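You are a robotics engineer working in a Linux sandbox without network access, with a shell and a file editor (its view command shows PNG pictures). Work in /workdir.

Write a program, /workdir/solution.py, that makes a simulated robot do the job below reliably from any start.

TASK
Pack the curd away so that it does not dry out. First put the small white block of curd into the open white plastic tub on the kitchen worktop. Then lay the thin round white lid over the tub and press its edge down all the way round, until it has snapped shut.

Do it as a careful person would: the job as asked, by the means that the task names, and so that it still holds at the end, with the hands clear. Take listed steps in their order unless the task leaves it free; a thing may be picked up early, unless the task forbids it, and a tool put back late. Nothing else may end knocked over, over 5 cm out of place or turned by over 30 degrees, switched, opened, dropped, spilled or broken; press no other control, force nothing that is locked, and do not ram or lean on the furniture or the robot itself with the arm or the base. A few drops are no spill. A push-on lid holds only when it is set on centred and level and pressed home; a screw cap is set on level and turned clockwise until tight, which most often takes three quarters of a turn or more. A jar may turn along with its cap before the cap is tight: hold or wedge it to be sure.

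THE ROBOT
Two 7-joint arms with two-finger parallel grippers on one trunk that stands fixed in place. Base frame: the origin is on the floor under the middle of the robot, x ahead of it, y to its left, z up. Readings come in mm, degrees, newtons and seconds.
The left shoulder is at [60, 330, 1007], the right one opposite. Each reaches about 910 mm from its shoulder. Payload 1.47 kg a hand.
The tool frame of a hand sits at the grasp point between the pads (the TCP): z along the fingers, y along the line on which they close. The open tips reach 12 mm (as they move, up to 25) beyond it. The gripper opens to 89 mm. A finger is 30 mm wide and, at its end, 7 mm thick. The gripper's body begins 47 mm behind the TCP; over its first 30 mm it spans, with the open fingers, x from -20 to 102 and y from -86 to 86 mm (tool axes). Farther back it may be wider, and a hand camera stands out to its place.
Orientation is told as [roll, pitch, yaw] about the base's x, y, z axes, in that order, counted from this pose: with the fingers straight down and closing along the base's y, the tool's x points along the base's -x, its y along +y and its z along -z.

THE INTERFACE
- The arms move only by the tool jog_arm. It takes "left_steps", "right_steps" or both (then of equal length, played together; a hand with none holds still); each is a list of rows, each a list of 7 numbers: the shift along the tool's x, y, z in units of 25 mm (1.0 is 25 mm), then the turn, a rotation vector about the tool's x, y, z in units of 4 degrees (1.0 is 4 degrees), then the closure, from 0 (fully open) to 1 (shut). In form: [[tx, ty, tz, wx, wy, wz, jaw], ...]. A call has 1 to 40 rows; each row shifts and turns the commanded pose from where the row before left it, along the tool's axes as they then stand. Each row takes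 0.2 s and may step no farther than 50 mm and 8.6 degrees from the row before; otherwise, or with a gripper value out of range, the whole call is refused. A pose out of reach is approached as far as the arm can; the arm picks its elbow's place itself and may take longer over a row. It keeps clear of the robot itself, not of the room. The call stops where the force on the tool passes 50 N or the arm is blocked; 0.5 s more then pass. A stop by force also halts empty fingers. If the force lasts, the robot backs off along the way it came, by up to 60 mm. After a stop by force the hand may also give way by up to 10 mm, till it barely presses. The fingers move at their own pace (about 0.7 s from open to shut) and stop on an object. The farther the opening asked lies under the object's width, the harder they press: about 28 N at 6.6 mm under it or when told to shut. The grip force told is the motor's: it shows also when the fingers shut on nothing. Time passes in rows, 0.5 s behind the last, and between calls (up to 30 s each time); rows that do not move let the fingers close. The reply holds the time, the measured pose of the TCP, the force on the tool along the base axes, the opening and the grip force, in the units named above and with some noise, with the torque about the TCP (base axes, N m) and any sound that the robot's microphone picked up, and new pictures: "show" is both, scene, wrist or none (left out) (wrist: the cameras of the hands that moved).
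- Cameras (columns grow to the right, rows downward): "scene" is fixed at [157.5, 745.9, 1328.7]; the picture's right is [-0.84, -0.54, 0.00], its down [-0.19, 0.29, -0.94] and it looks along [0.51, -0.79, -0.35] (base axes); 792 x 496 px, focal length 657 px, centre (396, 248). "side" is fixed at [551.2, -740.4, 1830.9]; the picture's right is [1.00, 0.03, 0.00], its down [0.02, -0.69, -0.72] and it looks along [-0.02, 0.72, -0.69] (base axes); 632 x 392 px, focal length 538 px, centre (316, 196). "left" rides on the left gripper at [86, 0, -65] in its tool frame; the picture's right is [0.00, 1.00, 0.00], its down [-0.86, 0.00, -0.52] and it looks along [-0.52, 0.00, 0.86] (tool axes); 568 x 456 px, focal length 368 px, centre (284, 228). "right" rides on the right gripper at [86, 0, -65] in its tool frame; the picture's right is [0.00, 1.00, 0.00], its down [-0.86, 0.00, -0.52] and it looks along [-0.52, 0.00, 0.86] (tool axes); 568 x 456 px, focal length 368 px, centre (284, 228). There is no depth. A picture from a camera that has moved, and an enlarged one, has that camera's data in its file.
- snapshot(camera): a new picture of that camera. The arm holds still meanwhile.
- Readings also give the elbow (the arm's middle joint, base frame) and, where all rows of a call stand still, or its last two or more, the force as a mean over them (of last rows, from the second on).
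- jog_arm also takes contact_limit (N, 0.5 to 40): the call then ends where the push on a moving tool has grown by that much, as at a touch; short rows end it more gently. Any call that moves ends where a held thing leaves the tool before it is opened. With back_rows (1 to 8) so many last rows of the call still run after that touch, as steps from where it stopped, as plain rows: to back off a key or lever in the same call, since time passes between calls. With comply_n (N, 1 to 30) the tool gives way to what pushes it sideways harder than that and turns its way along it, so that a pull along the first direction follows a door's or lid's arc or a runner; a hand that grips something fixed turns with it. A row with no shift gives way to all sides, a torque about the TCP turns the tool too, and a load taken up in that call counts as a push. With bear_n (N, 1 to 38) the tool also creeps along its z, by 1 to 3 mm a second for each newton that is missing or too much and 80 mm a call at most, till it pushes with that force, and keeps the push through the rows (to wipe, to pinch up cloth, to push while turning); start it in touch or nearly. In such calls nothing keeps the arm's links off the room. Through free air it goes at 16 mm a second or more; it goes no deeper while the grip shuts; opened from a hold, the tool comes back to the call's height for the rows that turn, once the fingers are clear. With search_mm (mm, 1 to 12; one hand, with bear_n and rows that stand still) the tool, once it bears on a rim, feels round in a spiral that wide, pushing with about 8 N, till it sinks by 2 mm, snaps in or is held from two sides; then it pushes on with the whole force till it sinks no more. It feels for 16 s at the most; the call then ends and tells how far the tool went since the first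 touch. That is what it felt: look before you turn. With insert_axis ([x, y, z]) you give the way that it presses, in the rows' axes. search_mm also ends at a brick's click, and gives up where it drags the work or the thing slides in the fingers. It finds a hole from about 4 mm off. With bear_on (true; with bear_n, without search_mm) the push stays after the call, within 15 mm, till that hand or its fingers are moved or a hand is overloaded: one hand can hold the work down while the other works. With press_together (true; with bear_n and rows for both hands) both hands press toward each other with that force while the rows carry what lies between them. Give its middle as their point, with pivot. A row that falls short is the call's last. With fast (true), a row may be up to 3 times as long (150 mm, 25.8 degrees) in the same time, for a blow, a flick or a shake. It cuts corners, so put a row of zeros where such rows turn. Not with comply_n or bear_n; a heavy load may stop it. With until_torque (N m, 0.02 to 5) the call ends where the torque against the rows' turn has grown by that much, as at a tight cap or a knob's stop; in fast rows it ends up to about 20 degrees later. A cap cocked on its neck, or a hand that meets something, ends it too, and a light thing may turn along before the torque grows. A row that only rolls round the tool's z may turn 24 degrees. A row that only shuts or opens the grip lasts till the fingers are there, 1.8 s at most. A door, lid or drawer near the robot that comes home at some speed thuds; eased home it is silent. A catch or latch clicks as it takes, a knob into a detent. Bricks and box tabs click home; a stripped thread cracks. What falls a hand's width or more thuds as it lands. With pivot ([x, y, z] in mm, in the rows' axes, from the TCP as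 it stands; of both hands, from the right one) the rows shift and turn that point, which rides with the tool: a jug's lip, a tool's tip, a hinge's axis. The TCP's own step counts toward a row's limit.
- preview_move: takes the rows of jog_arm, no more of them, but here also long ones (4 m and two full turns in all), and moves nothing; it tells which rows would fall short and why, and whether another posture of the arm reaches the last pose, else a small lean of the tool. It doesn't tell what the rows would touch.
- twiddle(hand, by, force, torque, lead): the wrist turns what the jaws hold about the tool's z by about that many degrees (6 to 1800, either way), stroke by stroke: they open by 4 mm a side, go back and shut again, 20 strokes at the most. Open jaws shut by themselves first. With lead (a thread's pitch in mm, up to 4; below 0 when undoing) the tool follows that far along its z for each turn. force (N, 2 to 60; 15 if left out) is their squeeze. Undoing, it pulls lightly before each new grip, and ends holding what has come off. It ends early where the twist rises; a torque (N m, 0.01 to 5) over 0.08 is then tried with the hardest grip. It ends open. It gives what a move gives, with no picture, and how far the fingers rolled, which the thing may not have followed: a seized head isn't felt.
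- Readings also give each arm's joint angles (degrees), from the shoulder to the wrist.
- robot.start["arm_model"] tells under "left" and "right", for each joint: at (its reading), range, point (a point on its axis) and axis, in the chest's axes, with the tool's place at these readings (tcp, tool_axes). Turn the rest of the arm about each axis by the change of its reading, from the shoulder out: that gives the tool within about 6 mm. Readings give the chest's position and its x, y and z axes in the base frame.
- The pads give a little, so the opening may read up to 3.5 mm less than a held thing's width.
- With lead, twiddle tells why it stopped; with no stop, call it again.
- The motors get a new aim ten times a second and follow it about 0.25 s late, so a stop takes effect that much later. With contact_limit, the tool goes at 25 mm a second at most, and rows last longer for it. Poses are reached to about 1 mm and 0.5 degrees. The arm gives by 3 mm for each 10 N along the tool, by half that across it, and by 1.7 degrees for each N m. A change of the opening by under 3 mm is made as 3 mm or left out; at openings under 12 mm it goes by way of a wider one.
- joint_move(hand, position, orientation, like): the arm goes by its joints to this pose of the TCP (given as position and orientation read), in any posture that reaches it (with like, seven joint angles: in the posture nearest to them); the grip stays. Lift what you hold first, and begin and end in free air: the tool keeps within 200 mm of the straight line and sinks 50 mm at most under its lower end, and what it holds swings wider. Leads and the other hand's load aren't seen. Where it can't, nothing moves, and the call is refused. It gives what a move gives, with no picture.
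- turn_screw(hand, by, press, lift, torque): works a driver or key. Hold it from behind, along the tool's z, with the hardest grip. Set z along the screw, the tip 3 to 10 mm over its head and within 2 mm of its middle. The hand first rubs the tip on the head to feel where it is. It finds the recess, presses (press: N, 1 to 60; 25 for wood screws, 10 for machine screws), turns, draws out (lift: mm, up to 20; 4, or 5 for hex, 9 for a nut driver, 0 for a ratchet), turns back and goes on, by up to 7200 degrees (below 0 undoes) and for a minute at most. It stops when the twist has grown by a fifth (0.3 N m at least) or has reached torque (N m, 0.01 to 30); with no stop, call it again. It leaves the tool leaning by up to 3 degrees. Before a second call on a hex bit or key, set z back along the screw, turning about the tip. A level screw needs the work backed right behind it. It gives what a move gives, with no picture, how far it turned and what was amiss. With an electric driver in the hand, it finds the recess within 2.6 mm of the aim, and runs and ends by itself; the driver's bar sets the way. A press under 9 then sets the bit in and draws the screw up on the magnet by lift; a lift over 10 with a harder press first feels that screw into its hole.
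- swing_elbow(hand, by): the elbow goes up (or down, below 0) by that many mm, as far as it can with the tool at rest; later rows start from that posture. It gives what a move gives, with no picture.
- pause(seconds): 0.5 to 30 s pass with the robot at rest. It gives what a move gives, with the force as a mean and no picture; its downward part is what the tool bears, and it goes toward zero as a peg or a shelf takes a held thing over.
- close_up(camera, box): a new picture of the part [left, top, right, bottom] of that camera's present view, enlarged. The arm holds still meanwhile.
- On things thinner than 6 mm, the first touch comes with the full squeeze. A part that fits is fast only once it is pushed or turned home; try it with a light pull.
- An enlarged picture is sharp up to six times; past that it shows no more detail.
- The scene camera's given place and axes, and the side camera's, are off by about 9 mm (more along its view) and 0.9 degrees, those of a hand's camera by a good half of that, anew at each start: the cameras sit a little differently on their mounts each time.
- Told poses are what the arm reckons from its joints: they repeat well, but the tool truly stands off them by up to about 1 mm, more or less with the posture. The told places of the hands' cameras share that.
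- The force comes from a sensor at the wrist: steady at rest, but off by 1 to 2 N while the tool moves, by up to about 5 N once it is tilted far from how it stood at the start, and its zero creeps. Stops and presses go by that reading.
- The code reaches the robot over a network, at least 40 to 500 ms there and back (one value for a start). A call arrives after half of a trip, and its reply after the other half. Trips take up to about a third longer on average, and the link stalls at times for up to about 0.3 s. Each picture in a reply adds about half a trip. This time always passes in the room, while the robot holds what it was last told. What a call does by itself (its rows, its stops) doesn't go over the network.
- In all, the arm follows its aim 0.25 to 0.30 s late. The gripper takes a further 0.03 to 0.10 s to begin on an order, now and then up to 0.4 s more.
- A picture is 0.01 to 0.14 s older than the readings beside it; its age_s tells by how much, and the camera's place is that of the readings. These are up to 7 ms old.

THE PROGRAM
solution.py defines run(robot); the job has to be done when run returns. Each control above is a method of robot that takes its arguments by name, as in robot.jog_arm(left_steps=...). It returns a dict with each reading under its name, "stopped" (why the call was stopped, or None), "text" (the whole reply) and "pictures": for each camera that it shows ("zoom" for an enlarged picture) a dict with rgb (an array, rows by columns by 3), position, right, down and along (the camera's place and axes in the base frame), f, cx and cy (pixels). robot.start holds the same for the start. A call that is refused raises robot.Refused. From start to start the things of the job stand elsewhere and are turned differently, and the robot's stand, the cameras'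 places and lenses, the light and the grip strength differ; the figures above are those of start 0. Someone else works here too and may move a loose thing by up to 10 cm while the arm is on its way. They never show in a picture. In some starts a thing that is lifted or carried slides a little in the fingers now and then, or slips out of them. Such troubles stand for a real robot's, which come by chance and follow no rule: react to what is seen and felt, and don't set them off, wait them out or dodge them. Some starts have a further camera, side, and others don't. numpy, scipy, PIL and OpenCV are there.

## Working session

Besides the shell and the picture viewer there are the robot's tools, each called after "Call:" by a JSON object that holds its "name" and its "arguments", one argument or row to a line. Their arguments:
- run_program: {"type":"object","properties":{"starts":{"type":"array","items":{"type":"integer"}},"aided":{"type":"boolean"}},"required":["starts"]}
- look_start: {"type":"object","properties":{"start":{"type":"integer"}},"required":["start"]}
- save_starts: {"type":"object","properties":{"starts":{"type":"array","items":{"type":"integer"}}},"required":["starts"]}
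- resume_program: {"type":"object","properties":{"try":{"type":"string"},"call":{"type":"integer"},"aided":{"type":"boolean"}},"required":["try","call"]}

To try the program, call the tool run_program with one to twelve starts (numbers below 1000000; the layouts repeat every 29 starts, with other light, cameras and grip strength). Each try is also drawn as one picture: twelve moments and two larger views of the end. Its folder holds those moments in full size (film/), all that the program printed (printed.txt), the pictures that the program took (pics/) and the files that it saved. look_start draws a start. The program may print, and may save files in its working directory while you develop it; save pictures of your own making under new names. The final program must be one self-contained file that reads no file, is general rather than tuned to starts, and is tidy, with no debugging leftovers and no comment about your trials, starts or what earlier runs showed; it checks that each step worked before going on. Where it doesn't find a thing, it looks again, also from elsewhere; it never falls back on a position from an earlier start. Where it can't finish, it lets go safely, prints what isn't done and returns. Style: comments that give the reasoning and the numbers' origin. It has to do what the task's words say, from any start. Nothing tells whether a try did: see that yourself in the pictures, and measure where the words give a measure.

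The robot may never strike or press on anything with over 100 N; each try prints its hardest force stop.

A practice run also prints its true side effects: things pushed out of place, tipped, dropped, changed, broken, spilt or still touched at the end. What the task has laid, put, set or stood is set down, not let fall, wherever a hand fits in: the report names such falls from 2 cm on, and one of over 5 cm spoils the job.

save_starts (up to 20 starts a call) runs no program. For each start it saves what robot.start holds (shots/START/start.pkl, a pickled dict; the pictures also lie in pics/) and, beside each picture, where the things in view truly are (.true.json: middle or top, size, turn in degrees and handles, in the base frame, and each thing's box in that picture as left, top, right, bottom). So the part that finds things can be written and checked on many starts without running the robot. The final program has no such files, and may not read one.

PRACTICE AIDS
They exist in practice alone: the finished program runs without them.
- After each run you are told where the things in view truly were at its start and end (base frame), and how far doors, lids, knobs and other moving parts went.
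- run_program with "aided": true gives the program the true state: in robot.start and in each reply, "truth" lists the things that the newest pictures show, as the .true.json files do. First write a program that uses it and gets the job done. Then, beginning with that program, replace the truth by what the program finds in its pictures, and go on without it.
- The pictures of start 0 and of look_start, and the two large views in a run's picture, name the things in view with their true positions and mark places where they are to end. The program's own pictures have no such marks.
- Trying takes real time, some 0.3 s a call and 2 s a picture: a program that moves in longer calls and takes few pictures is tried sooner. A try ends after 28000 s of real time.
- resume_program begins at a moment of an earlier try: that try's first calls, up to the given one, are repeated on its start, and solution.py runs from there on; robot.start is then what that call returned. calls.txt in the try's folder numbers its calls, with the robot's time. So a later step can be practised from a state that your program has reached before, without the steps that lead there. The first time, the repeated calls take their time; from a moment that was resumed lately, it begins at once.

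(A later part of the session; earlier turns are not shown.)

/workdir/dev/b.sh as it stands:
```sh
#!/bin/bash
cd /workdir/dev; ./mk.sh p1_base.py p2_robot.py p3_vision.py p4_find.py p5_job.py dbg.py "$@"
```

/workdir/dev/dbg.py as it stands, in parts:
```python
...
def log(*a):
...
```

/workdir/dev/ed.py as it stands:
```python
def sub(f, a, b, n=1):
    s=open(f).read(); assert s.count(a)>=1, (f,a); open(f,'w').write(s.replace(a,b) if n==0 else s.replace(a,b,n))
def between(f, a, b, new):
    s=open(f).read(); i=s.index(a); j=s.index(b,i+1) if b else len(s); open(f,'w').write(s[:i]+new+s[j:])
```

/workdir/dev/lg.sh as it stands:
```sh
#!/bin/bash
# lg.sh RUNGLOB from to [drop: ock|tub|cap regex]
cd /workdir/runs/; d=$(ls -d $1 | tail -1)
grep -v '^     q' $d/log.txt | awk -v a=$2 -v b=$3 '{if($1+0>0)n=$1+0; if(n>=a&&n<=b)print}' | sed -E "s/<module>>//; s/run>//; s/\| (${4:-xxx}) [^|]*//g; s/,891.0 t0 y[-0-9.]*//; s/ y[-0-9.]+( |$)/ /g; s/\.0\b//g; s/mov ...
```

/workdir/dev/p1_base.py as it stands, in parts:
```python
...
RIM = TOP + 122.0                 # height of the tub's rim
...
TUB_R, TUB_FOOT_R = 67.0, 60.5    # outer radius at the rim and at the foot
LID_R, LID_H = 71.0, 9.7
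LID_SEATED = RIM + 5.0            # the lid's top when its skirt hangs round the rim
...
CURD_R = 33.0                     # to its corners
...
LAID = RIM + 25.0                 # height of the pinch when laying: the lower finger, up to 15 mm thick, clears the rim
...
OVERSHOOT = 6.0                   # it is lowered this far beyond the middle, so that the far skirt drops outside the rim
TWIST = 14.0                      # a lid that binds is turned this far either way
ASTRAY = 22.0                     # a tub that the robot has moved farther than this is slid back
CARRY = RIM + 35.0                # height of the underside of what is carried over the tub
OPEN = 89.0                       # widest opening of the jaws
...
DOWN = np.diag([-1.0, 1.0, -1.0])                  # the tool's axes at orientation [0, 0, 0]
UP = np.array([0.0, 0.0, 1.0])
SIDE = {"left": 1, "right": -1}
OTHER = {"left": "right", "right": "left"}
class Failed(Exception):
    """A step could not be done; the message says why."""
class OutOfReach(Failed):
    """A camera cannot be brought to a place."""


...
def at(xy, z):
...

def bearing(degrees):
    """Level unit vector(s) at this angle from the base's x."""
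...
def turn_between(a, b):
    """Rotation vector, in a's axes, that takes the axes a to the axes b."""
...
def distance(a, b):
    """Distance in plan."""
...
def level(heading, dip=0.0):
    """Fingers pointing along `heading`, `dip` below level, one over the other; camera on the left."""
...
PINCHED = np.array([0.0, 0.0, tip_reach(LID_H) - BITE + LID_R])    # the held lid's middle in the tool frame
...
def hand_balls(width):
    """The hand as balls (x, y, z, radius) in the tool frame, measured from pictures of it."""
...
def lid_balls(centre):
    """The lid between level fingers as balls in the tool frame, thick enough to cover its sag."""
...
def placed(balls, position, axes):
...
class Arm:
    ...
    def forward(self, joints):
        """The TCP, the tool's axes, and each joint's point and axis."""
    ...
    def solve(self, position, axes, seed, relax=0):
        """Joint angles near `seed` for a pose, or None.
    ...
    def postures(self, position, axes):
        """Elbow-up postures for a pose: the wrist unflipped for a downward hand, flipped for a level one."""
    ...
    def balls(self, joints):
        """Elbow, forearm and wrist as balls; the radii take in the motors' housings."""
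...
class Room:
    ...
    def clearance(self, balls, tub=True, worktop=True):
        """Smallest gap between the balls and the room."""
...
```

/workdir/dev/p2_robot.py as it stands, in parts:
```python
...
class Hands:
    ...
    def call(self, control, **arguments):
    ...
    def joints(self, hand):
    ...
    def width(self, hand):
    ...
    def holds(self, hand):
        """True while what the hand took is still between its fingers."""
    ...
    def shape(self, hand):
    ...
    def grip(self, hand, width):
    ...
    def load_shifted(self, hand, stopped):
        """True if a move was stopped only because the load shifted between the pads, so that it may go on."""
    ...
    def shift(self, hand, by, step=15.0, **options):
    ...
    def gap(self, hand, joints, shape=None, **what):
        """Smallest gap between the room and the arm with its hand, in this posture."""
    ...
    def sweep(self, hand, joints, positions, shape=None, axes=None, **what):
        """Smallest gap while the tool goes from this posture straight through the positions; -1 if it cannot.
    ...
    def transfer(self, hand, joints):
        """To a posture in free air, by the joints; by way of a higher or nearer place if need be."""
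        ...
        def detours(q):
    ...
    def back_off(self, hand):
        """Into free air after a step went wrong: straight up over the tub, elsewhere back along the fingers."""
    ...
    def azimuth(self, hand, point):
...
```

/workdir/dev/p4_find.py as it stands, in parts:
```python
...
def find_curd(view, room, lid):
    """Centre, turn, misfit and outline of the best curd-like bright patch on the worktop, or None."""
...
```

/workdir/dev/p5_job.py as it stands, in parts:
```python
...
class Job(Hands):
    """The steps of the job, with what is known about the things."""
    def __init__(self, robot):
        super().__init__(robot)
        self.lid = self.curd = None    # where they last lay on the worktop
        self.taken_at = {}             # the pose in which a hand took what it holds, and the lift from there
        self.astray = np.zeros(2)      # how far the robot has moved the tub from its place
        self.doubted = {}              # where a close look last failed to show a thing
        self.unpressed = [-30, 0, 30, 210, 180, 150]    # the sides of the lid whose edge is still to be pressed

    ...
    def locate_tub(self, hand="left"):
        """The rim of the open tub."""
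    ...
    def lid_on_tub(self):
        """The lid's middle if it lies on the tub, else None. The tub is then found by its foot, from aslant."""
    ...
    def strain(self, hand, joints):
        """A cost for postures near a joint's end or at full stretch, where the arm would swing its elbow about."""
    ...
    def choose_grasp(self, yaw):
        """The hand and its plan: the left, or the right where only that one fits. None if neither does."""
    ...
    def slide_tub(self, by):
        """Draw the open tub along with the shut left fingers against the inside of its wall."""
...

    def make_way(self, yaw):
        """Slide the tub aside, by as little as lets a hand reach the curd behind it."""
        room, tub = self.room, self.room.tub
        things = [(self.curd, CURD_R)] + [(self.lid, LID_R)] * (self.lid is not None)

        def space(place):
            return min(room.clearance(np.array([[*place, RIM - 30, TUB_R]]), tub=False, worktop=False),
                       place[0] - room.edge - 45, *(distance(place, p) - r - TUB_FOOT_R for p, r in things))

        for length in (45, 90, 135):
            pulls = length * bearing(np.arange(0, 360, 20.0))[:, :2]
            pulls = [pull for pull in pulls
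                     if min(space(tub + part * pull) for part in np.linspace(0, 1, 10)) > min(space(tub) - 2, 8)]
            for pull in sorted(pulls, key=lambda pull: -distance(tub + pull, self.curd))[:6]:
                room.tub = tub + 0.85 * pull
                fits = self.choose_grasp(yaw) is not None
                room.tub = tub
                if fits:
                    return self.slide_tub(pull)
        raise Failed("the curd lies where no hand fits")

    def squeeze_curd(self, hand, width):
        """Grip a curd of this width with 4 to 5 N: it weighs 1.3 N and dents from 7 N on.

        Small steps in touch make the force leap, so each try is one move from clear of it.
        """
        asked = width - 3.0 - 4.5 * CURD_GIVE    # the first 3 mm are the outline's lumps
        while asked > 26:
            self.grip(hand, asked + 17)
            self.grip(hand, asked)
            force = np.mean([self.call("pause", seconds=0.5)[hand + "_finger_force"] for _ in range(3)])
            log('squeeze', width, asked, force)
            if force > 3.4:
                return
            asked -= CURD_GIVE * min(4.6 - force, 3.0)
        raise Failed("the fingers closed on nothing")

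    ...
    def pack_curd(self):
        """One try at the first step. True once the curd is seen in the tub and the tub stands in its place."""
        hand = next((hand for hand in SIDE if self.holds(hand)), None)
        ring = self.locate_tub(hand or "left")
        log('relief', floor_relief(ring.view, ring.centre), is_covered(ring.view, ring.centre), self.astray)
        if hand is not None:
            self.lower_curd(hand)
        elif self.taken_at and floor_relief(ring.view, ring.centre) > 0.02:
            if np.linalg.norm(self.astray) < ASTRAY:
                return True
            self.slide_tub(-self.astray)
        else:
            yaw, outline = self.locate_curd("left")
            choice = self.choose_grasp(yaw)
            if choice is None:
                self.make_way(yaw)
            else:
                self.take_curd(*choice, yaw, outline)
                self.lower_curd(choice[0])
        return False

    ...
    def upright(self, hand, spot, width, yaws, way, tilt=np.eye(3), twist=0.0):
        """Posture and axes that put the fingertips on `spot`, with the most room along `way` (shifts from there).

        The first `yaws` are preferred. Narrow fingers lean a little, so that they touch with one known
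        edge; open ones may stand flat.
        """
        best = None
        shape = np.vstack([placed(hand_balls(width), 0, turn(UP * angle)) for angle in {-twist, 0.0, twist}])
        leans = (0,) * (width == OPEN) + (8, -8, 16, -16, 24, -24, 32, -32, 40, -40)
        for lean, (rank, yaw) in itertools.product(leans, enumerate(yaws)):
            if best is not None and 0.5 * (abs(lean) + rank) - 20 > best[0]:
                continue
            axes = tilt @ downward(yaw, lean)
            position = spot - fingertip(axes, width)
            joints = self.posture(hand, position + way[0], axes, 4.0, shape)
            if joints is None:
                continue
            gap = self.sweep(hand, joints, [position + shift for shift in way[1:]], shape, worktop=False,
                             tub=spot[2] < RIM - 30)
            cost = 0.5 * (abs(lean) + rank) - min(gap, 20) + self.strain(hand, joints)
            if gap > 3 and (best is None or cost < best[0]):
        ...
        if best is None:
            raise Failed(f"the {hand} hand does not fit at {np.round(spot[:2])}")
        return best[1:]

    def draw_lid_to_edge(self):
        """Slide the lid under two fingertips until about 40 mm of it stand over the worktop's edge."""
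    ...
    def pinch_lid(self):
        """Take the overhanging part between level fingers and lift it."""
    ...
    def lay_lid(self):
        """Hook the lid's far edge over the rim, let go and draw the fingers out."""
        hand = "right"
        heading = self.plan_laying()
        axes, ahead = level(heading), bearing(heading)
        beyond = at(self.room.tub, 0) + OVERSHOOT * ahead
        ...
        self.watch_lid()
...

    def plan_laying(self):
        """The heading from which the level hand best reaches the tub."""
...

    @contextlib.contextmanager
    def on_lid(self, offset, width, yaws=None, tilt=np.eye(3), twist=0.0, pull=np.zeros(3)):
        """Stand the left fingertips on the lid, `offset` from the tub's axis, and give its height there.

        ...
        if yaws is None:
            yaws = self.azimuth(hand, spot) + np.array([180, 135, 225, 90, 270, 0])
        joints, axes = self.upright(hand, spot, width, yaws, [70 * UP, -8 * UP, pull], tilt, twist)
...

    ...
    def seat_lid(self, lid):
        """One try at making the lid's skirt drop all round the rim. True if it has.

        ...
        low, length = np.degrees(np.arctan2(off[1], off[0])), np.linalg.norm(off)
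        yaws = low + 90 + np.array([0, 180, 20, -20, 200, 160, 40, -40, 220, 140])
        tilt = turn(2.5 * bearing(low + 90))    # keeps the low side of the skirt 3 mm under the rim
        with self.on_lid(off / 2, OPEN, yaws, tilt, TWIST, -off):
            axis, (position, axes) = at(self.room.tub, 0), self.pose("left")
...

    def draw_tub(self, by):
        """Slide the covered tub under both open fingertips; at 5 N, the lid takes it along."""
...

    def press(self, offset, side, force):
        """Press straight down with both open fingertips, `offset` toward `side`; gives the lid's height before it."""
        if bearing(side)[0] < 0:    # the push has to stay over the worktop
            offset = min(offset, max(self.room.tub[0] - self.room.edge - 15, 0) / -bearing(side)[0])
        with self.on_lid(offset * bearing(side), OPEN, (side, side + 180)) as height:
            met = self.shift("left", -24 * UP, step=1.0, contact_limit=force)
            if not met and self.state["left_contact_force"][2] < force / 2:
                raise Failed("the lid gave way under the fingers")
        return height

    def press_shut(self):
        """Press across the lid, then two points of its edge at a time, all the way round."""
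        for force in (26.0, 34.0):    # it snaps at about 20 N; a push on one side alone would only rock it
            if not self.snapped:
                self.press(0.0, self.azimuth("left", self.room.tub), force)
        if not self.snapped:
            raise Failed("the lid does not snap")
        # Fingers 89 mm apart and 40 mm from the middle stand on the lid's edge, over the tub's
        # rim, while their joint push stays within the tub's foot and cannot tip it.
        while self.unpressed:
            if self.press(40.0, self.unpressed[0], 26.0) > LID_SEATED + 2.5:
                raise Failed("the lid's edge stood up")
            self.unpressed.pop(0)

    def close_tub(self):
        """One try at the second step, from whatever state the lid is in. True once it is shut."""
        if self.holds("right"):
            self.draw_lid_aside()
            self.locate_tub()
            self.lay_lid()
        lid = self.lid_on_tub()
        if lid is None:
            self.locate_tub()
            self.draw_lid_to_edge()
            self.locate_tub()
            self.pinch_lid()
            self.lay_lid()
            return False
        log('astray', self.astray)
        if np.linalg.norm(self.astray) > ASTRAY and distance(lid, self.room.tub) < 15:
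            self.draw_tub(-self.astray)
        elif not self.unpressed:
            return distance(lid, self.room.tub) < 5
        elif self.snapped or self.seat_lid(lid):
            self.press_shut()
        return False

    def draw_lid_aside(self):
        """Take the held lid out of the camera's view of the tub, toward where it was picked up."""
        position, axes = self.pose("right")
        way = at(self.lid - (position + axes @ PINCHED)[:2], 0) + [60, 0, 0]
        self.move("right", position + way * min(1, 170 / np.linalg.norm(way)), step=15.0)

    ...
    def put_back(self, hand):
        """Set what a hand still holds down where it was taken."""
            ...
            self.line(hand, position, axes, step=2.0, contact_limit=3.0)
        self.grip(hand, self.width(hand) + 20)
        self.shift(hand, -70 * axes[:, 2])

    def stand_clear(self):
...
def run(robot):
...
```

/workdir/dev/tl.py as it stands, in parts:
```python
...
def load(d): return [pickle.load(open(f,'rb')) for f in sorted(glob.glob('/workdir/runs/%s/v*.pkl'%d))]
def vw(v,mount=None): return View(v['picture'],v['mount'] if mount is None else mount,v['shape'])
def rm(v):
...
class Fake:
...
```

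```bash
cd /workdir/dev && cat > t27.py <<'E'
from tl import *
import tl,re
tl.log=lambda *a: None
def lastq(run,hand,upto):
    q=None;h=None
    for l in open('/workdir/runs/%s/log.txt'%run):
        m=re.match(r'(\d+) \S+ ([lr]) t',l)
        if m:
            if int(m[1])>upto: break
            h=m[2]
        if l.startswith('     q') and h==hand[0]: q=np.array(l.split()[1].split(','),float)
    return q
def job(run,n):
    v=pickle.load(open('/workdir/runs/%s/v%03d.pkl'%(run,n),'rb'))
    j=Job(Fake(int(run.split('start')[1]))); j.room=rm(v); j.lid=v['lid']; j.curd=v['curd']
    return j,v
if __name__=='__main__':
    j,v=job('043_start15',32); print(v['room'],j.curd)
    q=lastq('043_start15','left',32); j.state['left_joint angles']=q; j.state['left_gripper_width']=82
    yaw=find_curd(vw(v),j.room,j.lid)[1]
    h,plan=j.choose_grasp(yaw); print(h,plan[0],q,plan[1],plan[2],plan[3][:,2])
    print(np.round([j.gap(h,x) for x in np.linspace(q,plan[1],25)]))
    vs=load('043_start20'); v=vs[-1]; print(v['room'])
E
python3 t27.py; ls ../runs/043_start20/v*.pkl | tail -30 | tr '\n' ' '
```

```text
(524.75, 398.0, -512.5, array([634.04,  80.31])) [792.86  88.79]
left 81.5 [ 23.6  31.5  -2.8  74.8 -13.1  45.5  28.4] [  20.31   59.82   -1.17   35.24   -3.45   72.87 -107.8 ] [789.91  88.79 862.98] [ 0.22 -0.   -0.98]
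[23. 21. 18. 18. 18. 11.  3. -3.  1.  6.  7.  8. 11. 15. 20. 21. 21. 18. 15. 14. 13. 12. 13. 15. 14.]
(575.75, 494.0, -412.0, array([823.47, 143.86]))
../runs/043_start20/v051.pkl ../runs/043_start20/v053.pkl ../runs/043_start20/v057.pkl ../runs/043_start20/v069.pkl ../runs/043_start20/v071.pkl ../runs/043_start20/v079.pkl ../runs/043_start20/v081.pkl ../runs/043_start20/v082.pkl ../runs/043_start20/v085.pkl ../runs/043_start20/v095.pkl ../runs/043_start20/v097.pkl ../runs/043_start20/v107.pkl ../runs/043_start20/v110.pkl ../runs/043_start20/v121.pkl ../runs/043_start20/v124.pkl ../runs/043_start20/v127.pkl ../runs/043_start20/v131.pkl ../runs/043_start20/v135.pkl ../runs/043_start20/v139.pkl ../runs/043_start20/v143.pkl ../runs/043_start20/v146.pkl ../runs/043_start20/v149.pkl ../runs/043_start20/v153.pkl ../runs/043_start20/v156.pkl ../runs/043_start20/v159.pkl ../runs/043_start20/v162.pkl ../runs/043_start20/v165.pkl ../runs/043_start20/v168.pkl ../runs/043_start20/v171.pkl ../runs/043_start20/v174.pkl 
```

```bash
cd /workdir/dev && python3 - <<'E'
from ed import *
f='p2_robot.py'
between(f,"        def detours(q):","            try:\n                for q in route:",'''        def detours(q):
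            position, axes = arm.forward(q)[:2]
            for x, z in ((position[0] - 25, position[2] + 70), (position[0] - 50, 1070),
                         (self.room.edge + 130, 1070), (self.room.edge - 60, 1130)):
                aside = arm.solve(np.array([min(position[0], x), position[1], max(position[2], z)]), axes, q)
                if aside is not None:
                    yield tuple(aside)

        @functools.cache
        def gap(a, b):
            """The smallest gap on a leg; it counts as wide if it is hardly less than at an end."""
            gaps = [self.gap(hand, q) for q in np.linspace(a, b, 25)]
            return np.inf if min(gaps) > min(gaps[0], gaps[-1]) - 2 else min(gaps)

        stops = [*detours(self.joints(hand)), *list(detours(joints))[::-1]]
        stops = [q for q in stops if self.gap(hand, np.array(q)) > 12]
        for margin, count in itertools.product((20.0, 10.0), range(5)):
            for route in itertools.combinations(stops, count):
                route += (tuple(joints),)
                if all(gap(a, b) > margin for a, b in zip((tuple(self.joints(hand)),) + route, route)):
                    with contextlib.suppress(self.robot.Refused):
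                        return self.follow(hand, route)
        raise Failed(f"no free way for the {hand} arm")

    def follow(self, hand, route):
''')
between(f,"            try:\n                for q in route:","    def back_off(",'''        for joints in route:
            position, axes = self.arms[hand].forward(np.array(joints))[:2]
            angles = Rotation.from_matrix(axes @ DOWN).as_euler("xyz", degrees=True)
            stopped = self.call("joint_move", hand=hand, position=position.tolist(),
                                orientation=angles.tolist(), like=[*map(float, joints)])["stopped"]
            if self.load_shifted(hand, stopped):
                return self.transfer(hand, np.array(route[-1]))
            if stopped:
                raise Failed(f"the {hand} arm was stopped on its way")

''')
E
sed -n '/def transfer/,/def back_off/p' p2_robot.py; cat > t28.py <<'E'
from t27 import *
j,v=job('043_start20',121)
q=lastq('043_start20','right',117); a=j.arms['right']
for p in ([520,-98,835],[520,-98,860],[581,-97,993]): q=a.solve(np.array(p,float),level(0),q)
print(q); j.state['right_joint angles']=q; j.state['right_gripper_width']=9.6; j.state['right_finger_force']=20; j.load['right']=lid_balls(PINCHED)
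for heading in range(-40,61,10):
    axes=level(heading); over=at(j.room.tub,CARRY+LID_H/2)-axes@PINCHED
    way=[over,at(over,LAID),at(over,LAID)-70*axes[:,2]]
    qq=a.solve(over,axes,q)
    print(heading,j.sweep('right',q,way,axes=axes,tub=False),qq, j.room.clearance(placed(j.shape('right'),over,axes),tub=False), None if qq is None else j.room.clearance(a.balls(qq)))
print(j.room.stereo)
E
python3 t28.py; python3 --version
```

```text
    def transfer(self, hand, joints):
        """To a posture in free air, by the joints; by way of a higher or nearer place if need be."""
        arm = self.arms[hand]
        if np.abs(joints - self.joints(hand)).max() < 1:
            return

        def detours(q):
            position, axes = arm.forward(q)[:2]
            for x, z in ((position[0] - 25, position[2] + 70), (position[0] - 50, 1070),
                         (self.room.edge + 130, 1070), (self.room.edge - 60, 1130)):
                aside = arm.solve(np.array([min(position[0], x), position[1], max(position[2], z)]), axes, q)
                if aside is not None:
                    yield tuple(aside)

        @functools.cache
        def gap(a, b):
            """The smallest gap on a leg; it counts as wide if it is hardly less than at an end."""
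            gaps = [self.gap(hand, q) for q in np.linspace(a, b, 25)]
            return np.inf if min(gaps) > min(gaps[0], gaps[-1]) - 2 else min(gaps)

        stops = [*detours(self.joints(hand)), *list(detours(joints))[::-1]]
        stops = [q for q in stops if self.gap(hand, np.array(q)) > 12]
        for margin, count in itertools.product((20.0, 10.0), range(5)):
            for route in itertools.combinations(stops, count):
                route += (tuple(joints),)
                if all(gap(a, b) > margin for a, b in zip((tuple(self.joints(hand)),) + route, route)):
                    with contextlib.suppress(self.robot.Refused):
                        return self.follow(hand, route)
        raise Failed(f"no free way for the {hand} arm")

    def follow(self, hand, route):
        for joints in route:
            position, axes = self.arms[hand].forward(np.array(joints))[:2]
            angles = Rotation.from_matrix(axes @ DOWN).as_euler("xyz", degrees=True)
            stopped = self.call("joint_move", hand=hand, position=position.tolist(),
                                orientation=angles.tolist(), like=[*map(float, joints)])["stopped"]
            if self.load_shifted(hand, stopped):
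                return self.transfer(hand, np.array(route[-1]))
            if stopped:
                raise Failed(f"the {hand} arm was stopped on its way")

    def back_off(self, hand):
[  35.9     4.85    0.62  139.16 -137.55   61.86   66.6 ]
-40 -1.0 None -2.341333673259184 None
-30 -1.0 None 2.7171604896295776 None
-20 -1.0 None -2.34133367325917 None
-10 -4.749566882003023 [  44.08   63.01    8.23   51.16 -110.55   63.72   26.67] 2.7171604896295776 125.02179961495176
0 -2.3551668592741892 [  40.21   52.14    6.42   68.46 -120.97   54.03   38.57] -2.3413336732591974 127.28756515175053
10 -1.9492629038400082 [  36.88   46.19    4.4    76.86 -134.84   44.59   50.75] 2.7171604896295776 125.05575114991095
20 -4.3192173347035805 [  33.64   43.25    3.     80.09 -153.09   37.     65.8 ] -2.3413336732591974 118.99371620916159
30 -1.0 None 2.7171604896295776 None
40 -1.0 None -2.3413336732591974 None
50 -1.0 [  -9.28   93.47   89.51   50.5  -165.71   -9.06  -16.88] 2.7171604896295776 72.06712654147702
60 -1.0 None -2.341333673259184 None
254.0
Python 3.13.15
```

```bash
cd /workdir/dev && python3 - <<'E'
from ed import *
f='p5_job.py'
between(f,"    def make_way(self, yaw):","    def squeeze_curd(",'''    def move_tub(self, places, fits):
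        """Slide the open tub to the first of these places that it can get to and where `fits()`. False if there is none."""
        room, tub = self.room, self.room.tub
        things = [(place, r) for place, r in ((self.curd, CURD_R), (self.lid, LID_R)) if place is not None]

        def space(place):
            return min(room.clearance(np.array([[*place, RIM - 30, TUB_R]]), tub=False, worktop=False),
                       place[0] - room.edge - 45, *(distance(place, p) - r - TUB_FOOT_R for p, r in things))

        places = [place for place in places if min(map(space, np.linspace(tub, place, 10))) > min(space(tub) - 2, 8)]
        for place in places[:40]:
            room.tub = place - 5 * (place - tub) / max(distance(place, tub), 5)    # it may fall a little short
            good = fits()
            room.tub = tub
            if good:
                self.slide_tub(place - tub)
                return True
        return False

    def make_way(self, yaw):
        """Slide the tub aside, by as little as lets a hand reach the curd behind it."""
        rounds = [self.room.tub + length * bearing(np.arange(0, 360, 20.0))[:, :2] for length in (45, 90, 135)]
        places = [place for ring in rounds for place in sorted(ring, key=lambda p: -distance(p, self.curd))[:8]]
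        if not self.move_tub(places, lambda: self.choose_grasp(yaw) is not None):
            raise Failed("the curd lies where no hand fits")

''')
sub(f,'''            if np.linalg.norm(self.astray) < ASTRAY:
                return True
            self.slide_tub(-self.astray)
''','''            self.curd = None
            return True
''')
sub(f,'''"""One try at the first step. True once the curd is seen in the tub and the tub stands in its place."""''','''"""One try at the first step. True once the curd is seen in the tub."""''')
sub(f,'''raise Failed(f"the {hand} hand does not fit at''','''raise OutOfReach(f"the {hand} hand does not fit at''')
sub(f,"        heading = self.plan_laying()\n","        heading = self.plan_laying(self.joints(hand))\n")
between(f,"    def plan_laying(self):","    @contextlib.contextmanager",'''    def plan_laying(self, start):
        """The heading from which the level hand, coming from this posture, best reaches the tub."""
        arm, shape = self.arms["right"], np.vstack([hand_balls(LID_H), lid_balls(PINCHED)])
        best, now = None, arm.forward(start)[1]
        for heading in range(-40, 61, 10):
            axes = level(heading)
            over = at(self.room.tub, CARRY + LID_H / 2) + OVERSHOOT * axes[:, 2] - axes @ PINCHED
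            way = [over, at(over, LAID), at(over, LAID) - 70 * axes[:, 2]]
            gap = self.sweep("right", start, way, shape, axes, tub=False)
            joints = arm.solve(over, axes, start) if gap > 5 else None
            if joints is not None:
                cost = 0.1 * np.linalg.norm(turn_between(now, axes)) - min(gap, 25) + self.strain("right", joints)
                if best is None or cost < best[0]:
                    best = cost, heading
        if best is None:
            raise OutOfReach("the tub stands where the lid cannot be brought")
        return best[1]

    def lid_fits(self):
        """True if the tub stands where the lid can be laid, felt all over and twisted."""
        room = self.room
        top = at(room.tub, LID_SEATED)
        try:
            start = self.arms["right"].postures(np.array([room.edge - 50, -150, CARRY]), level(0))[0]
            heading = self.plan_laying(start)
            self.upright("left", top, OPEN, heading + SEESAW, [70 * UP, -8 * UP], twist=TWIST + 4)
            for spot in top + 48 * bearing(np.arange(0, 360, 90.0)):
                self.upright("left", spot, 20.0, self.azimuth("left", spot) + ANY_WAY, [70 * UP, -8 * UP])
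        except OutOfReach:
            return False
        return True

    def place_tub(self):
        """Slide the open tub back to its place, or as near to it as leaves room for the lid. True if it was moved."""
        if distance(self.astray, self.aside) < ASTRAY and self.lid_fits():
            return False
        home = self.room.tub - self.astray
        shifts = [length * bearing(angle)[:2] for length in (20, 35, 60, 90) for angle in (180, 150, 210, 120, 240, 90, 270)]
        places = [home + shift for shift in [0] + shifts if distance(home + shift, self.room.tub) > 12]
        moved = self.move_tub(places, self.lid_fits)
        if moved:
            self.locate_tub()
            self.aside = self.astray * (np.linalg.norm(self.astray) > 12)
        return moved

''')
sub(f,"yaws = self.azimuth(hand, spot) + np.array([180, 135, 225, 90, 270, 0])","yaws = self.azimuth(hand, spot) + ANY_WAY")
sub(f,'''        yaws = low + 90 + np.array([0, 180, 20, -20, 200, 160, 40, -40, 220, 140])
''','')
sub(f,"with self.on_lid(off / 2, OPEN, yaws, tilt, TWIST, -off):","with self.on_lid(off / 2, OPEN, low + SEESAW, tilt, TWIST, -off):")
between(f,"    def press(self, offset, side, force):","    def close_tub(",'''    def press(self, offset, side, force):
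        """Press straight down with both open fingertips, `offset` from the middle; gives the lid's height before it.

        `side` is counted from the arm's line of reach; where the hand does not fit, it is taken a little farther round.
        """
        room = self.room
        for yaw in self.azimuth("left", room.tub) + side + np.array([0, 12, -12, 24, -24, 36, -36]):
            way = bearing(yaw)
            reach = min(offset, max(room.tub[0] - room.edge - 15, 0) / max(-way[0], 1e-6))    # stay over the worktop
            with contextlib.suppress(OutOfReach), self.on_lid(reach * way, OPEN, (yaw, yaw + 180)) as height:
                met = self.shift("left", -24 * UP, step=1.0, contact_limit=force)
                if not met and self.state["left_contact_force"][2] < force / 2:
                    raise Failed("the lid gave way under the fingers")
                return height
        raise Failed("the hand does not fit over the lid's edge")

    def press_shut(self):
        """Press across the lid, then two points of its edge at a time, all the way round."""
        for force in (26.0, 34.0):    # it snaps at about 20 N; a push on one side alone would only rock it
            if not self.snapped:
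                self.press(0.0, 0.0, force)
        if not self.snapped:
            raise Failed("the lid does not snap")
        # Fingers 89 mm apart and 40 mm from the middle stand on the lid's edge, over the tub's
        # rim, while their joint push stays within the tub's foot and cannot tip it.
        while self.unpressed:
            if self.press(40.0, self.unpressed[0], 26.0) > LID_SEATED + 2.5:
                raise Failed("the lid's edge stood up")
            self.unpressed.pop(0)
        self.aside *= 20 / max(np.linalg.norm(self.aside), 20)    # the room for the hands is no longer needed

''')
between(f,"    def close_tub(self):","    def draw_lid_aside(",'''    def close_tub(self):
        """One try at the second step, from whatever state the lid is in. True once it is shut."""
        if self.holds("right"):
            self.draw_lid_aside()
            self.locate_tub()
            if self.lid_fits():
                self.lay_lid()
            else:
                self.put_back("right")
            return False
        lid = self.lid_on_tub()
        log('astray', self.astray, self.aside)
        if lid is None:
            self.locate_tub()
            if not self.place_tub():
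                self.draw_lid_to_edge()
                self.locate_tub()
                self.pinch_lid()
                self.lay_lid()
        elif distance(self.astray, self.aside) > ASTRAY and distance(lid, self.room.tub) < 15:
            self.draw_tub(self.aside - self.astray)
        elif not self.unpressed:
            return distance(lid, self.room.tub) < 5
        elif self.snapped or self.seat_lid(lid):
            self.press_shut()
        return False

''')
sub(f,'''        self.doubted = {} ''','''        self.aside = np.zeros(2)       # how far it is meant to stand from there, to leave room for the hands
        self.doubted = {} ''')
sub(f,'''        self.grip(hand, self.width(hand) + 20)
''','''        self.grip(hand, self.width(hand) + 20)
        self.load[hand] = np.zeros((0, 4))
''')
f='p1_base.py'
sub(f,'''SIDE = {"left": 1''','''ANY_WAY = np.array([180, 135, 225, 90, 270, 0])    # turns of a downward hand from the line of reach, the easiest first
SEESAW = np.array([90, 270, 110, 70, 290, 250, 130, 50, 310, 230])    # those that put its fingers about in line with a bearing
SIDE = {"left": 1''')
sub(f,'''"""A camera cannot be brought to a place."""''','''"""A hand or its camera cannot be brought to a place."""''')
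E
grep -n "yield self.pose" -B3 -A3 p5_job.py; ./b.sh; cat > t28.py <<'E'
from t27 import *
for run,n in (('043_start20',107),('043_start10',82),('043_start24',66)):
    n=max(int(f[-7:-4]) for f in glob.glob('/workdir/runs/%s/v*.pkl'%run) if int(f[-7:-4])<=n)
    j,v=job(run,n); j.curd=None
    j.slide_tub=lambda by: print('slide',by)
    j.locate_tub=lambda: None
    t=time.time(); print(run,j.room.tub,j.lid_fits(),j.place_tub(),time.time()-t)
E
python3 t28.py
```

```text
559-            raise Failed("the fingers did not meet the lid")
560-        self.knocked = True
561-        log('touch', offset[:2], self.pose(hand)[0][2] + fingertip(axes, width)[2])
562:        yield self.pose(hand)[0][2] + fingertip(axes, width)[2]
563-        self.shift(hand, 45 * UP)
564-
565-    def lid_height(self, offset):
slide [-20.   0.]
043_start20 [823.81 143.93] False True 1.0809400081634521
043_start10 [745.08 -56.98] True False 1.392413854598999
043_start24 [711.64  11.67] True False 2.009593963623047
```

Call:
{"name": "run_program", "arguments": {
  "starts": [10,20,15,0,1,2],
  "aided": true
}}

```text
start 10: the program ran to its end; ended at 340 s after 176 calls; force stops 0; side effects: none; picture: runs/044_start10/film.png
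truly, at the start (base frame, mm): curd block middle [734.0, 174.0, 850.0], turned -174.0 degrees; cream tub middle [747.0, -57.0, 891.0], turned 102.0 degrees; honey jar lid middle [660.0, 391.0, 936.0], turned -120.0 degrees; cream tub cap middle [680.0, -300.0, 835.0], turned 180.0 degrees; low crate middle [685.0, 481.0, 915.0], turned -90.0 degrees
truly, at the end (base frame, mm): curd block middle [770.0, -64.0, 854.0], turned -30.0 degrees; cream tub middle [744.0, -57.0, 891.0], turned 102.0 degrees; honey jar lid middle [660.0, 391.0, 936.0], turned -120.0 degrees; honey jar middle [660.0, 391.0, 883.0], turned -120.0 degrees; low crate middle [685.0, 481.0, 915.0], turned -90.0 degrees
truly, parts that move: stereo tuning knob turns from 0 (shut) to 270 (open) degrees: 0 at the start, 0 to 0 on the way, 0 at the end; far cassette flap turns from 0 (shut) to 38 (open) degrees: -0 at the start, -0 to -0 on the way, -0 at the end; stereo volume knob turns from 0 (shut) to 240 (open) degrees: 0 at the start, 0 to 0 on the way, 0 at the end; stereo power knob turns from 0 (shut) to 70 (open) degrees: 0 at the start, 0 to 0 on the way, 0 at the end; near cassette flap turns from 0 (shut) to 38 (open) degrees: -0 at the start, -0 to -0 on the way, -0 at the end; far kitchen drawer slides from 0 (shut) to 343 (open) mm: 0 at the start, 0 to 0 on the way, 0 at the end; middle kitchen drawer slides from 0 (shut) to 343 (open) mm: 0 at the start, 0 to 0 on the way, 0 at the end; near kitchen drawer slides from 0 (shut) to 343 (open) mm: 0 at the start, 0 to 0 on the way, 0 at the end
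Trying again: the tub is no longer where it was.
The curd is in the tub; the lid has snapped shut and is pressed down all the way round.

start 20: the program ran to its end; ended at 454 s after 226 calls; force stops 0; side effects: none; picture: runs/044_start20/film.png
truly, at the start (base frame, mm): curd block middle [707.0, 321.0, 850.0], turned 149.0 degrees; cream tub middle [821.0, 145.0, 891.0], turned -117.0 degrees
truly, at the end (base frame, mm): curd block middle [790.0, 130.0, 854.0], turned -156.0 degrees; cream tub middle [792.0, 144.0, 891.0], turned -119.0 degrees; honey jar lid middle [660.0, 616.0, 936.0], turned -120.0 degrees; honey jar middle [660.0, 616.0, 883.0], turned -120.0 degrees
truly, parts that move: far kitchen drawer slides from 0 (shut) to 343 (open) mm: 0 at the start, 0 to 0 on the way, 0 at the end; stereo tuning knob turns from 0 (shut) to 270 (open) degrees: 0 at the start, 0 to 0 on the way, 0 at the end; stereo volume knob turns from 0 (shut) to 240 (open) degrees: 0 at the start, 0 to 0 on the way, 0 at the end; far cassette flap turns from 0 (shut) to 38 (open) degrees: -0 at the start, -0 to -0 on the way, -0 at the end; stereo power knob turns from 0 (shut) to 70 (open) degrees: 0 at the start, 0 to 0 on the way, 0 at the end; near cassette flap turns from 0 (shut) to 38 (open) degrees: -0 at the start, -0 to -0 on the way, -0 at the end; middle kitchen drawer slides from 0 (shut) to 343 (open) mm: 0 at the start, 0 to 0 on the way, 0 at the end; fourth wall cupboard door turns from 0 (shut) to 100 (open) degrees: 0 at the start, 0 to 0 on the way, 0 at the end
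The curd is in the tub; the lid has snapped shut and is pressed down all the way round.

start 15: the program ran to its end; ended at 388 s after 201 calls; force stops 0; side effects: none; picture: runs/044_start15/film.png
truly, at the start (base frame, mm): curd block middle [791.0, 89.0, 850.0], turned -37.0 degrees; cream tub middle [633.0, 80.0, 891.0], turned -30.0 degrees
truly, at the end (base frame, mm): curd block middle [633.0, 90.0, 859.0], turned -52.0 degrees; cream tub middle [614.0, 79.0, 891.0], turned -36.0 degrees; low crate middle [635.0, 608.0, 915.0], turned -90.0 degrees; stereo volume knob middle [777.0, 298.0, 1020.0], turned to 0.0 degrees (shut 0.0, open 240.0)
truly, parts that move: far kitchen drawer slides from 0 (shut) to 343 (open) mm: 0 at the start, 0 to 0 on the way, 0 at the end; stereo tuning knob turns from 0 (shut) to 270 (open) degrees: 0 at the start, 0 to 0 on the way, 0 at the end; stereo volume knob turns from 0 (shut) to 240 (open) degrees: 0 at the start, 0 to 0 on the way, 0 at the end; far cassette flap turns from 0 (shut) to 38 (open) degrees: -0 at the start, -0 to -0 on the way, -0 at the end; stereo power knob turns from 0 (shut) to 70 (open) degrees: 0 at the start, 0 to 0 on the way, 0 at the end; near cassette flap turns from 0 (shut) to 38 (open) degrees: -0 at the start, -0 to -0 on the way, -0 at the end; middle kitchen drawer slides from 0 (shut) to 343 (open) mm: 0 at the start, 0 to 0 on the way, 0 at the end
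The curd is in the tub; the lid has snapped shut and is pressed down all the way round.

start 0: the program ran to its end; ended at 369 s after 177 calls; force stops 0; side effects: curd broken; picture: runs/044_start0/film.png
truly, at the start (base frame, mm): curd block middle [677.0, 315.0, 850.0], turned -87.0 degrees; cream tub middle [632.0, 72.0, 891.0], turned -109.0 degrees
truly, at the end (base frame, mm): curd block middle [645.0, 77.0, 854.0], turned -99.0 degrees; cream tub middle [635.0, 69.0, 891.0], turned -110.0 degrees; honey jar lid middle [610.0, 595.0, 936.0], turned -120.0 degrees; honey jar middle [610.0, 595.0, 883.0], turned -120.0 degrees; stereo power knob middle [777.0, 470.0, 1020.0], turned to 0.0 degrees (shut 0.0, open 70.0); stereo volume knob middle [778.0, 375.0, 1020.0], turned to 0.0 degrees (shut 0.0, open 240.0); stereo tuning knob middle [777.0, 280.0, 1020.0], turned to 0.0 degrees (shut 0.0, open 270.0)
truly, parts that move: far kitchen drawer slides from 0 (shut) to 343 (open) mm: 0 at the start, 0 to 0 on the way, 0 at the end; stereo tuning knob turns from 0 (shut) to 270 (open) degrees: 0 at the start, 0 to 0 on the way, 0 at the end; stereo volume knob turns from 0 (shut) to 240 (open) degrees: 0 at the start, 0 to 0 on the way, 0 at the end; far cassette flap turns from 0 (shut) to 38 (open) degrees: -0 at the start, -0 to -0 on the way, -0 at the end; stereo power knob turns from 0 (shut) to 70 (open) degrees: 0 at the start, 0 to 0 on the way, 0 at the end; near cassette flap turns from 0 (shut) to 38 (open) degrees: -0 at the start, -0 to -0 on the way, -0 at the end; middle kitchen drawer slides from 0 (shut) to 343 (open) mm: 0 at the start, 0 to 0 on the way, 0 at the end; near kitchen drawer slides from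 0 (shut) to 343 (open) mm: 0 at the start, 0 to 0 on the way, 0 at the end
Trying again: what the left hand held slipped out.
The curd is in the tub; the lid has snapped shut and is pressed down all the way round.

start 1: the program ran to its end; ended at 424 s after 191 calls; force stops 0; side effects: curd broken; picture: runs/044_start1/film.png
truly, at the start (base frame, mm): curd block middle [745.0, 194.0, 850.0], turned 2.0 degrees; cream tub middle [642.0, -3.0, 891.0], turned -147.0 degrees; honey jar lid middle [610.0, 507.0, 936.0], turned -120.0 degrees; honey jar middle [610.0, 507.0, 883.0], turned -120.0 degrees; low crate middle [635.0, 597.0, 915.0], turned -90.0 degrees
truly, at the end (base frame, mm): curd block middle [635.0, 0.0, 854.0], turned 4.0 degrees; cream tub middle [641.0, -5.0, 891.0], turned -148.0 degrees; honey jar lid middle [610.0, 507.0, 936.0], turned -120.0 degrees; honey jar middle [610.0, 507.0, 883.0], turned -120.0 degrees; stereo power knob middle [777.0, 382.0, 1020.0], turned to 0.0 degrees (shut 0.0, open 70.0); low crate middle [635.0, 597.0, 915.0], turned -90.0 degrees; stereo volume knob middle [778.0, 287.0, 1020.0], turned to 0.0 degrees (shut 0.0, open 240.0)
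truly, parts that move: far kitchen drawer slides from 0 (shut) to 343 (open) mm: 0 at the start, 0 to 0 on the way, 0 at the end; stereo tuning knob turns from 0 (shut) to 270 (open) degrees: 0 at the start, 0 to 0 on the way, 0 at the end; stereo volume knob turns from 0 (shut) to 240 (open) degrees: 0 at the start, 0 to 0 on the way, 0 at the end; stereo power knob turns from 0 (shut) to 70 (open) degrees: 0 at the start, 0 to 0 on the way, 0 at the end; far cassette flap turns from 0 (shut) to 38 (open) degrees: -0 at the start, -0 to -0 on the way, -0 at the end; near cassette flap turns from 0 (shut) to 38 (open) degrees: -0 at the start, -0 to -0 on the way, -0 at the end; middle kitchen drawer slides from 0 (shut) to 343 (open) mm: 0 at the start, 0 to 0 on the way, 0 at the end
Trying again: what the left hand held slipped out.
The curd is in the tub; the lid has snapped shut and is pressed down all the way round.

start 2: the program ran to its end; ended at 341 s after 187 calls; force stops 0; side effects: none; picture: runs/044_start2/film.png
truly, at the start (base frame, mm): curd block middle [569.0, 349.0, 850.0], turned -48.0 degrees; cream tub middle [638.0, 61.0, 891.0], turned -174.0 degrees
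truly, at the end (base frame, mm): curd block middle [647.0, 68.0, 854.0], turned -59.0 degrees; cream tub middle [638.0, 58.0, 891.0], turned -173.0 degrees; honey jar lid middle [610.0, 531.0, 936.0], turned -120.0 degrees; honey jar middle [610.0, 531.0, 883.0], turned -120.0 degrees; stereo power knob middle [777.0, 406.0, 1020.0], turned to 0.0 degrees (shut 0.0, open 70.0); low crate middle [635.0, 621.0, 915.0], turned -90.0 degrees; stereo volume knob middle [777.0, 311.0, 1020.0], turned to 0.0 degrees (shut 0.0, open 240.0)
truly, parts that move: far kitchen drawer slides from 0 (shut) to 343 (open) mm: 0 at the start, 0 to 0 on the way, 0 at the end; stereo tuning knob turns from 0 (shut) to 270 (open) degrees: 0 at the start, 0 to 0 on the way, 0 at the end; stereo volume knob turns from 0 (shut) to 240 (open) degrees: 0 at the start, 0 to 0 on the way, 0 at the end; far cassette flap turns from 0 (shut) to 38 (open) degrees: -0 at the start, -0 to -0 on the way, -0 at the end; stereo power knob turns from 0 (shut) to 70 (open) degrees: 0 at the start, 0 to 0 on the way, 0 at the end; near cassette flap turns from 0 (shut) to 38 (open) degrees: -0 at the start, -0 to -0 on the way, -0 at the end; middle kitchen drawer slides from 0 (shut) to 343 (open) mm: 0 at the start, 0 to 0 on the way, 0 at the end; near kitchen drawer slides from 0 (shut) to 343 (open) mm: 0 at the start, 0 to 0 on the way, 0 at the end
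Trying again: the curd is no longer where it was.
Trying again: what the left hand held slipped out.
The curd is in the tub; the lid has snapped shut and is pressed down all the way round.
```

```bash
cd /workdir/dev && ./lg.sh 044_start0 27 72 'cap|tub' | grep -v -E "locate>look|relief" | cut -c1-165
```

```text
27 pack_curd>take_curd>grip l t48 p 641.4,316,1029.8 o 0,31.2,178.4 F -1.2,-0.4,-0.4 w 82.1 ff 0.1  | ock 677,315,850 t0 
28 take_curd>transfer>follow l t52 p 678.6,313.4,933.7 o -0.1,0.1,2.9 F -0.1,-0.5,-0.3 w 82.1 ff 0  | ock 677,315,850 t0 
29 take_curd>mv l t54 p 678.5,313.6,910.4 o 0.2,-0.1,3 F 0.2,-0.1,-0.3 w 82.1 ff 0.1  | ock 677,315,850 t0 
30 pack_curd>take_curd>picture l t54 p 678.5,313.6,910.4 o 0.2,-0.1,3 F 0.2,-0.1,-0.3 w 82.1 ff 0.1  | ock 677,315,850 t0 
curd_is_at [0.36 0.44 0.48] 36
31 pack_curd>take_curd>line l t58 p 678.4,313.8,862.2 o 0.2,0,3 F 0,-0.1,-0.2 w 82.1 ff 0  | ock 677,315,850 t0 
32 take_curd>squeeze_curd>grip l t60 p 678.5,313.9,862.5 o 0.2,-0.1,3 F 0,-0.2,-0.1 w 61.9 ff 0  | ock 677,315,850 t0 
33 take_curd>squeeze_curd>grip l t62 p 678.6,313.8,862.6 o -0.1,0.1,3 F 0.2,-0.1,0.5 w 45.6 ff 3.1 STOP | ock 678,313,850 t0 
   >> ['stopped in row 3 (left hand): the held thing left the tool; the commanded pose is now the measured one']
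squeeze 56.51346375754363 44.51346375754363 2.1666666666666665
37 take_curd>squeeze_curd>grip l t68 p 678.6,313.8,862.7 o 0,0.1,3 F 0.1,-0.3,-0.2 w 56 ff 0.1  | ock 678,313,850 t0 
38 take_curd>squeeze_curd>grip l t69 p 678.7,313.8,863.6 o 0,0.1,3 F 0.4,0.1,1.8 w 41.6 ff 6.4  | ock 678,313,850 t1 
squeeze 56.51346375754363 39.646797090876966 6.3999999999999995
42 take_curd>mv l t75 p 678.5,313.7,877.6 o -0.1,0.1,3 F 0.1,-0.3,-1.5 w 41.6 ff 5.7  | ock 678,313,864 t0 
43 take_curd>mv l t77 p 678.3,313.7,1021 o -0.1,0.1,3 F -0.1,-0.3,-0.1 w 39.1 ff 0.1 STOP | ock 631,297,850 t0 
   >> ['heard: thud', 'stopped in row 11 (left hand): the held thing left the tool; the commanded pose is now the measured one']
FAILED what the left hand held slipped out
45 look>transfer>follow l t83 p 596,87.4,1132.3 o -0.1,31.5,155.9 F -0.6,-0.9,-0.5 w 39.1 ff 0  | ock 631,297,850 t0 
48 look>transfer>follow l t87 p 638.4,315.2,1029.9 o -0.1,31.3,178.5 F -1.4,-0.3,-0.3 w 88.7 ff 0.1  | ock 631,297,850 t0 
50 look>transfer>follow l t89 p 592.9,298,1029.9 o 0.1,31.2,176.6 F -0.7,-0.5,-0.5 w 88.7 ff 0.1  | ock 631,297,850 t0 
52 pack_curd>take_curd>grip l t91 p 593.1,298.2,1030.1 o 0.1,31.2,176.6 F -0.8,-0.5,-0.3 w 81.5 ff 0.1  | ock 631,297,850 t0 
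53 take_curd>transfer>follow l t94 p 632.5,295.4,933.9 o 0.1,-0.2,80.9 F 0.5,-0.5,-0.1 w 81.5 ff 0  | ock 631,297,850 t0 
54 take_curd>mv l t95 p 632.4,296.3,910.7 o -0.3,0.2,80.9 F 0.3,-0.2,-0.1 w 81.5 ff 0.1  | ock 631,297,850 t0 
55 pack_curd>take_curd>picture l t95 p 632.4,296.3,910.7 o -0.3,0.2,80.9 F 0.3,-0.2,-0.1 w 81.5 ff 0.1  | ock 631,297,850 t0 
curd_is_at [0.03 0.17 0.27] 36
56 pack_curd>take_curd>line l t100 p 633.1,296.1,862.3 o 0.1,0.2,81.2 F 0.1,-0.5,-0.1 w 81.5 ff 0.1  | ock 631,297,850 t0 
57 take_curd>squeeze_curd>grip l t101 p 633,296.1,862.4 o 0.1,0.2,81.2 F 0.1,-0.5,-0.2 w 58.7 ff 0.1  | ock 631,297,850 t0 
58 take_curd>squeeze_curd>grip l t103 p 633.6,295.9,864 o 0,0.2,81.2 F 0.6,-0.3,2.2 w 43.5 ff 4.9  | ock 634,297,850 t0 
squeeze 53.93468441603102 41.93468441603102 4.500000000000001
62 take_curd>mv l t108 p 631.7,295.9,876.6 o 0,0.2,81.2 F 0.2,-0.5,-1.4 w 43.5 ff 4.2  | ock 632,297,863 t0 
63 take_curd>mv l t112 p 633.6,295.4,1020.9 o 0.3,0.1,81.2 F 0.3,-0.4,-1.7 w 43.1 ff 3.6  | ock 634,296,1005 t1 
64 lower_curd>mv l t116 p 633.7,70.6,1020.5 o -0.1,-0.3,81.2 F 0.4,-0.3,-1.5 w 43.1 ff 4.8  | ock 634,73,1001 t2 
65 pack_curd>lower_curd>line l t118 p 633.9,71.8,998.7 o 0.1,0.4,81.2 F 0.3,-0.5,-1.1 w 43.1 ff 5  | ock 634,74,979 t1 
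66 pack_curd>lower_curd>picture l t118 p 633.9,71.8,998.7 o 0.1,0.4,81.2 F 0.3,-0.5,-1.1 w 43.1 ff 5  | ock 634,74,979 t1 
rim [-1.43562702 -1.71605851] 0.625 0.9923092786138753
67 pack_curd>lower_curd>line l t121 p 634,71.8,949.4 o -0.2,0,81.2 F 0.3,-0.6,-1.5 w 43.1 ff 4.1  | ock 635,74,929 t2 
68 pack_curd>lower_curd>picture l t121 p 634,71.8,949.4 o -0.2,0,81.2 F 0.3,-0.6,-1.5 w 43.1 ff 4.1  | ock 635,74,930 t2 
rim [-1.77743526 -2.69881557] 0.625 0.9881830750820209
69 pack_curd>lower_curd>line l t124 p 633.8,71.7,915.4 o 0.1,-0.3,81.2 F 0.3,-0.6,-1.2 w 43.1 ff 5  | ock 635,74,895 t2 
70 pack_curd>lower_curd>grip l t126 p 634.1,71.4,916.2 o 0,-0.3,81.2 F 0.5,-0.6,0.1 w 45.2 ff 0  | ock 642,80,854 t0 
71 pack_curd>lower_curd>grip l t128 p 634.1,71.4,916.2 o 0,-0.3,81.2 F 0.4,-0.8,0 w 48.1 ff 0.1  | ock 642,80,854 t0 
72 pack_curd>lower_curd>grip l t129 p 634.1,71.4,916.2 o 0,-0.3,81.2 F 0.5,-0.6,0.1 w 52.1 ff 0  | ock 642,80,854 t0 
```

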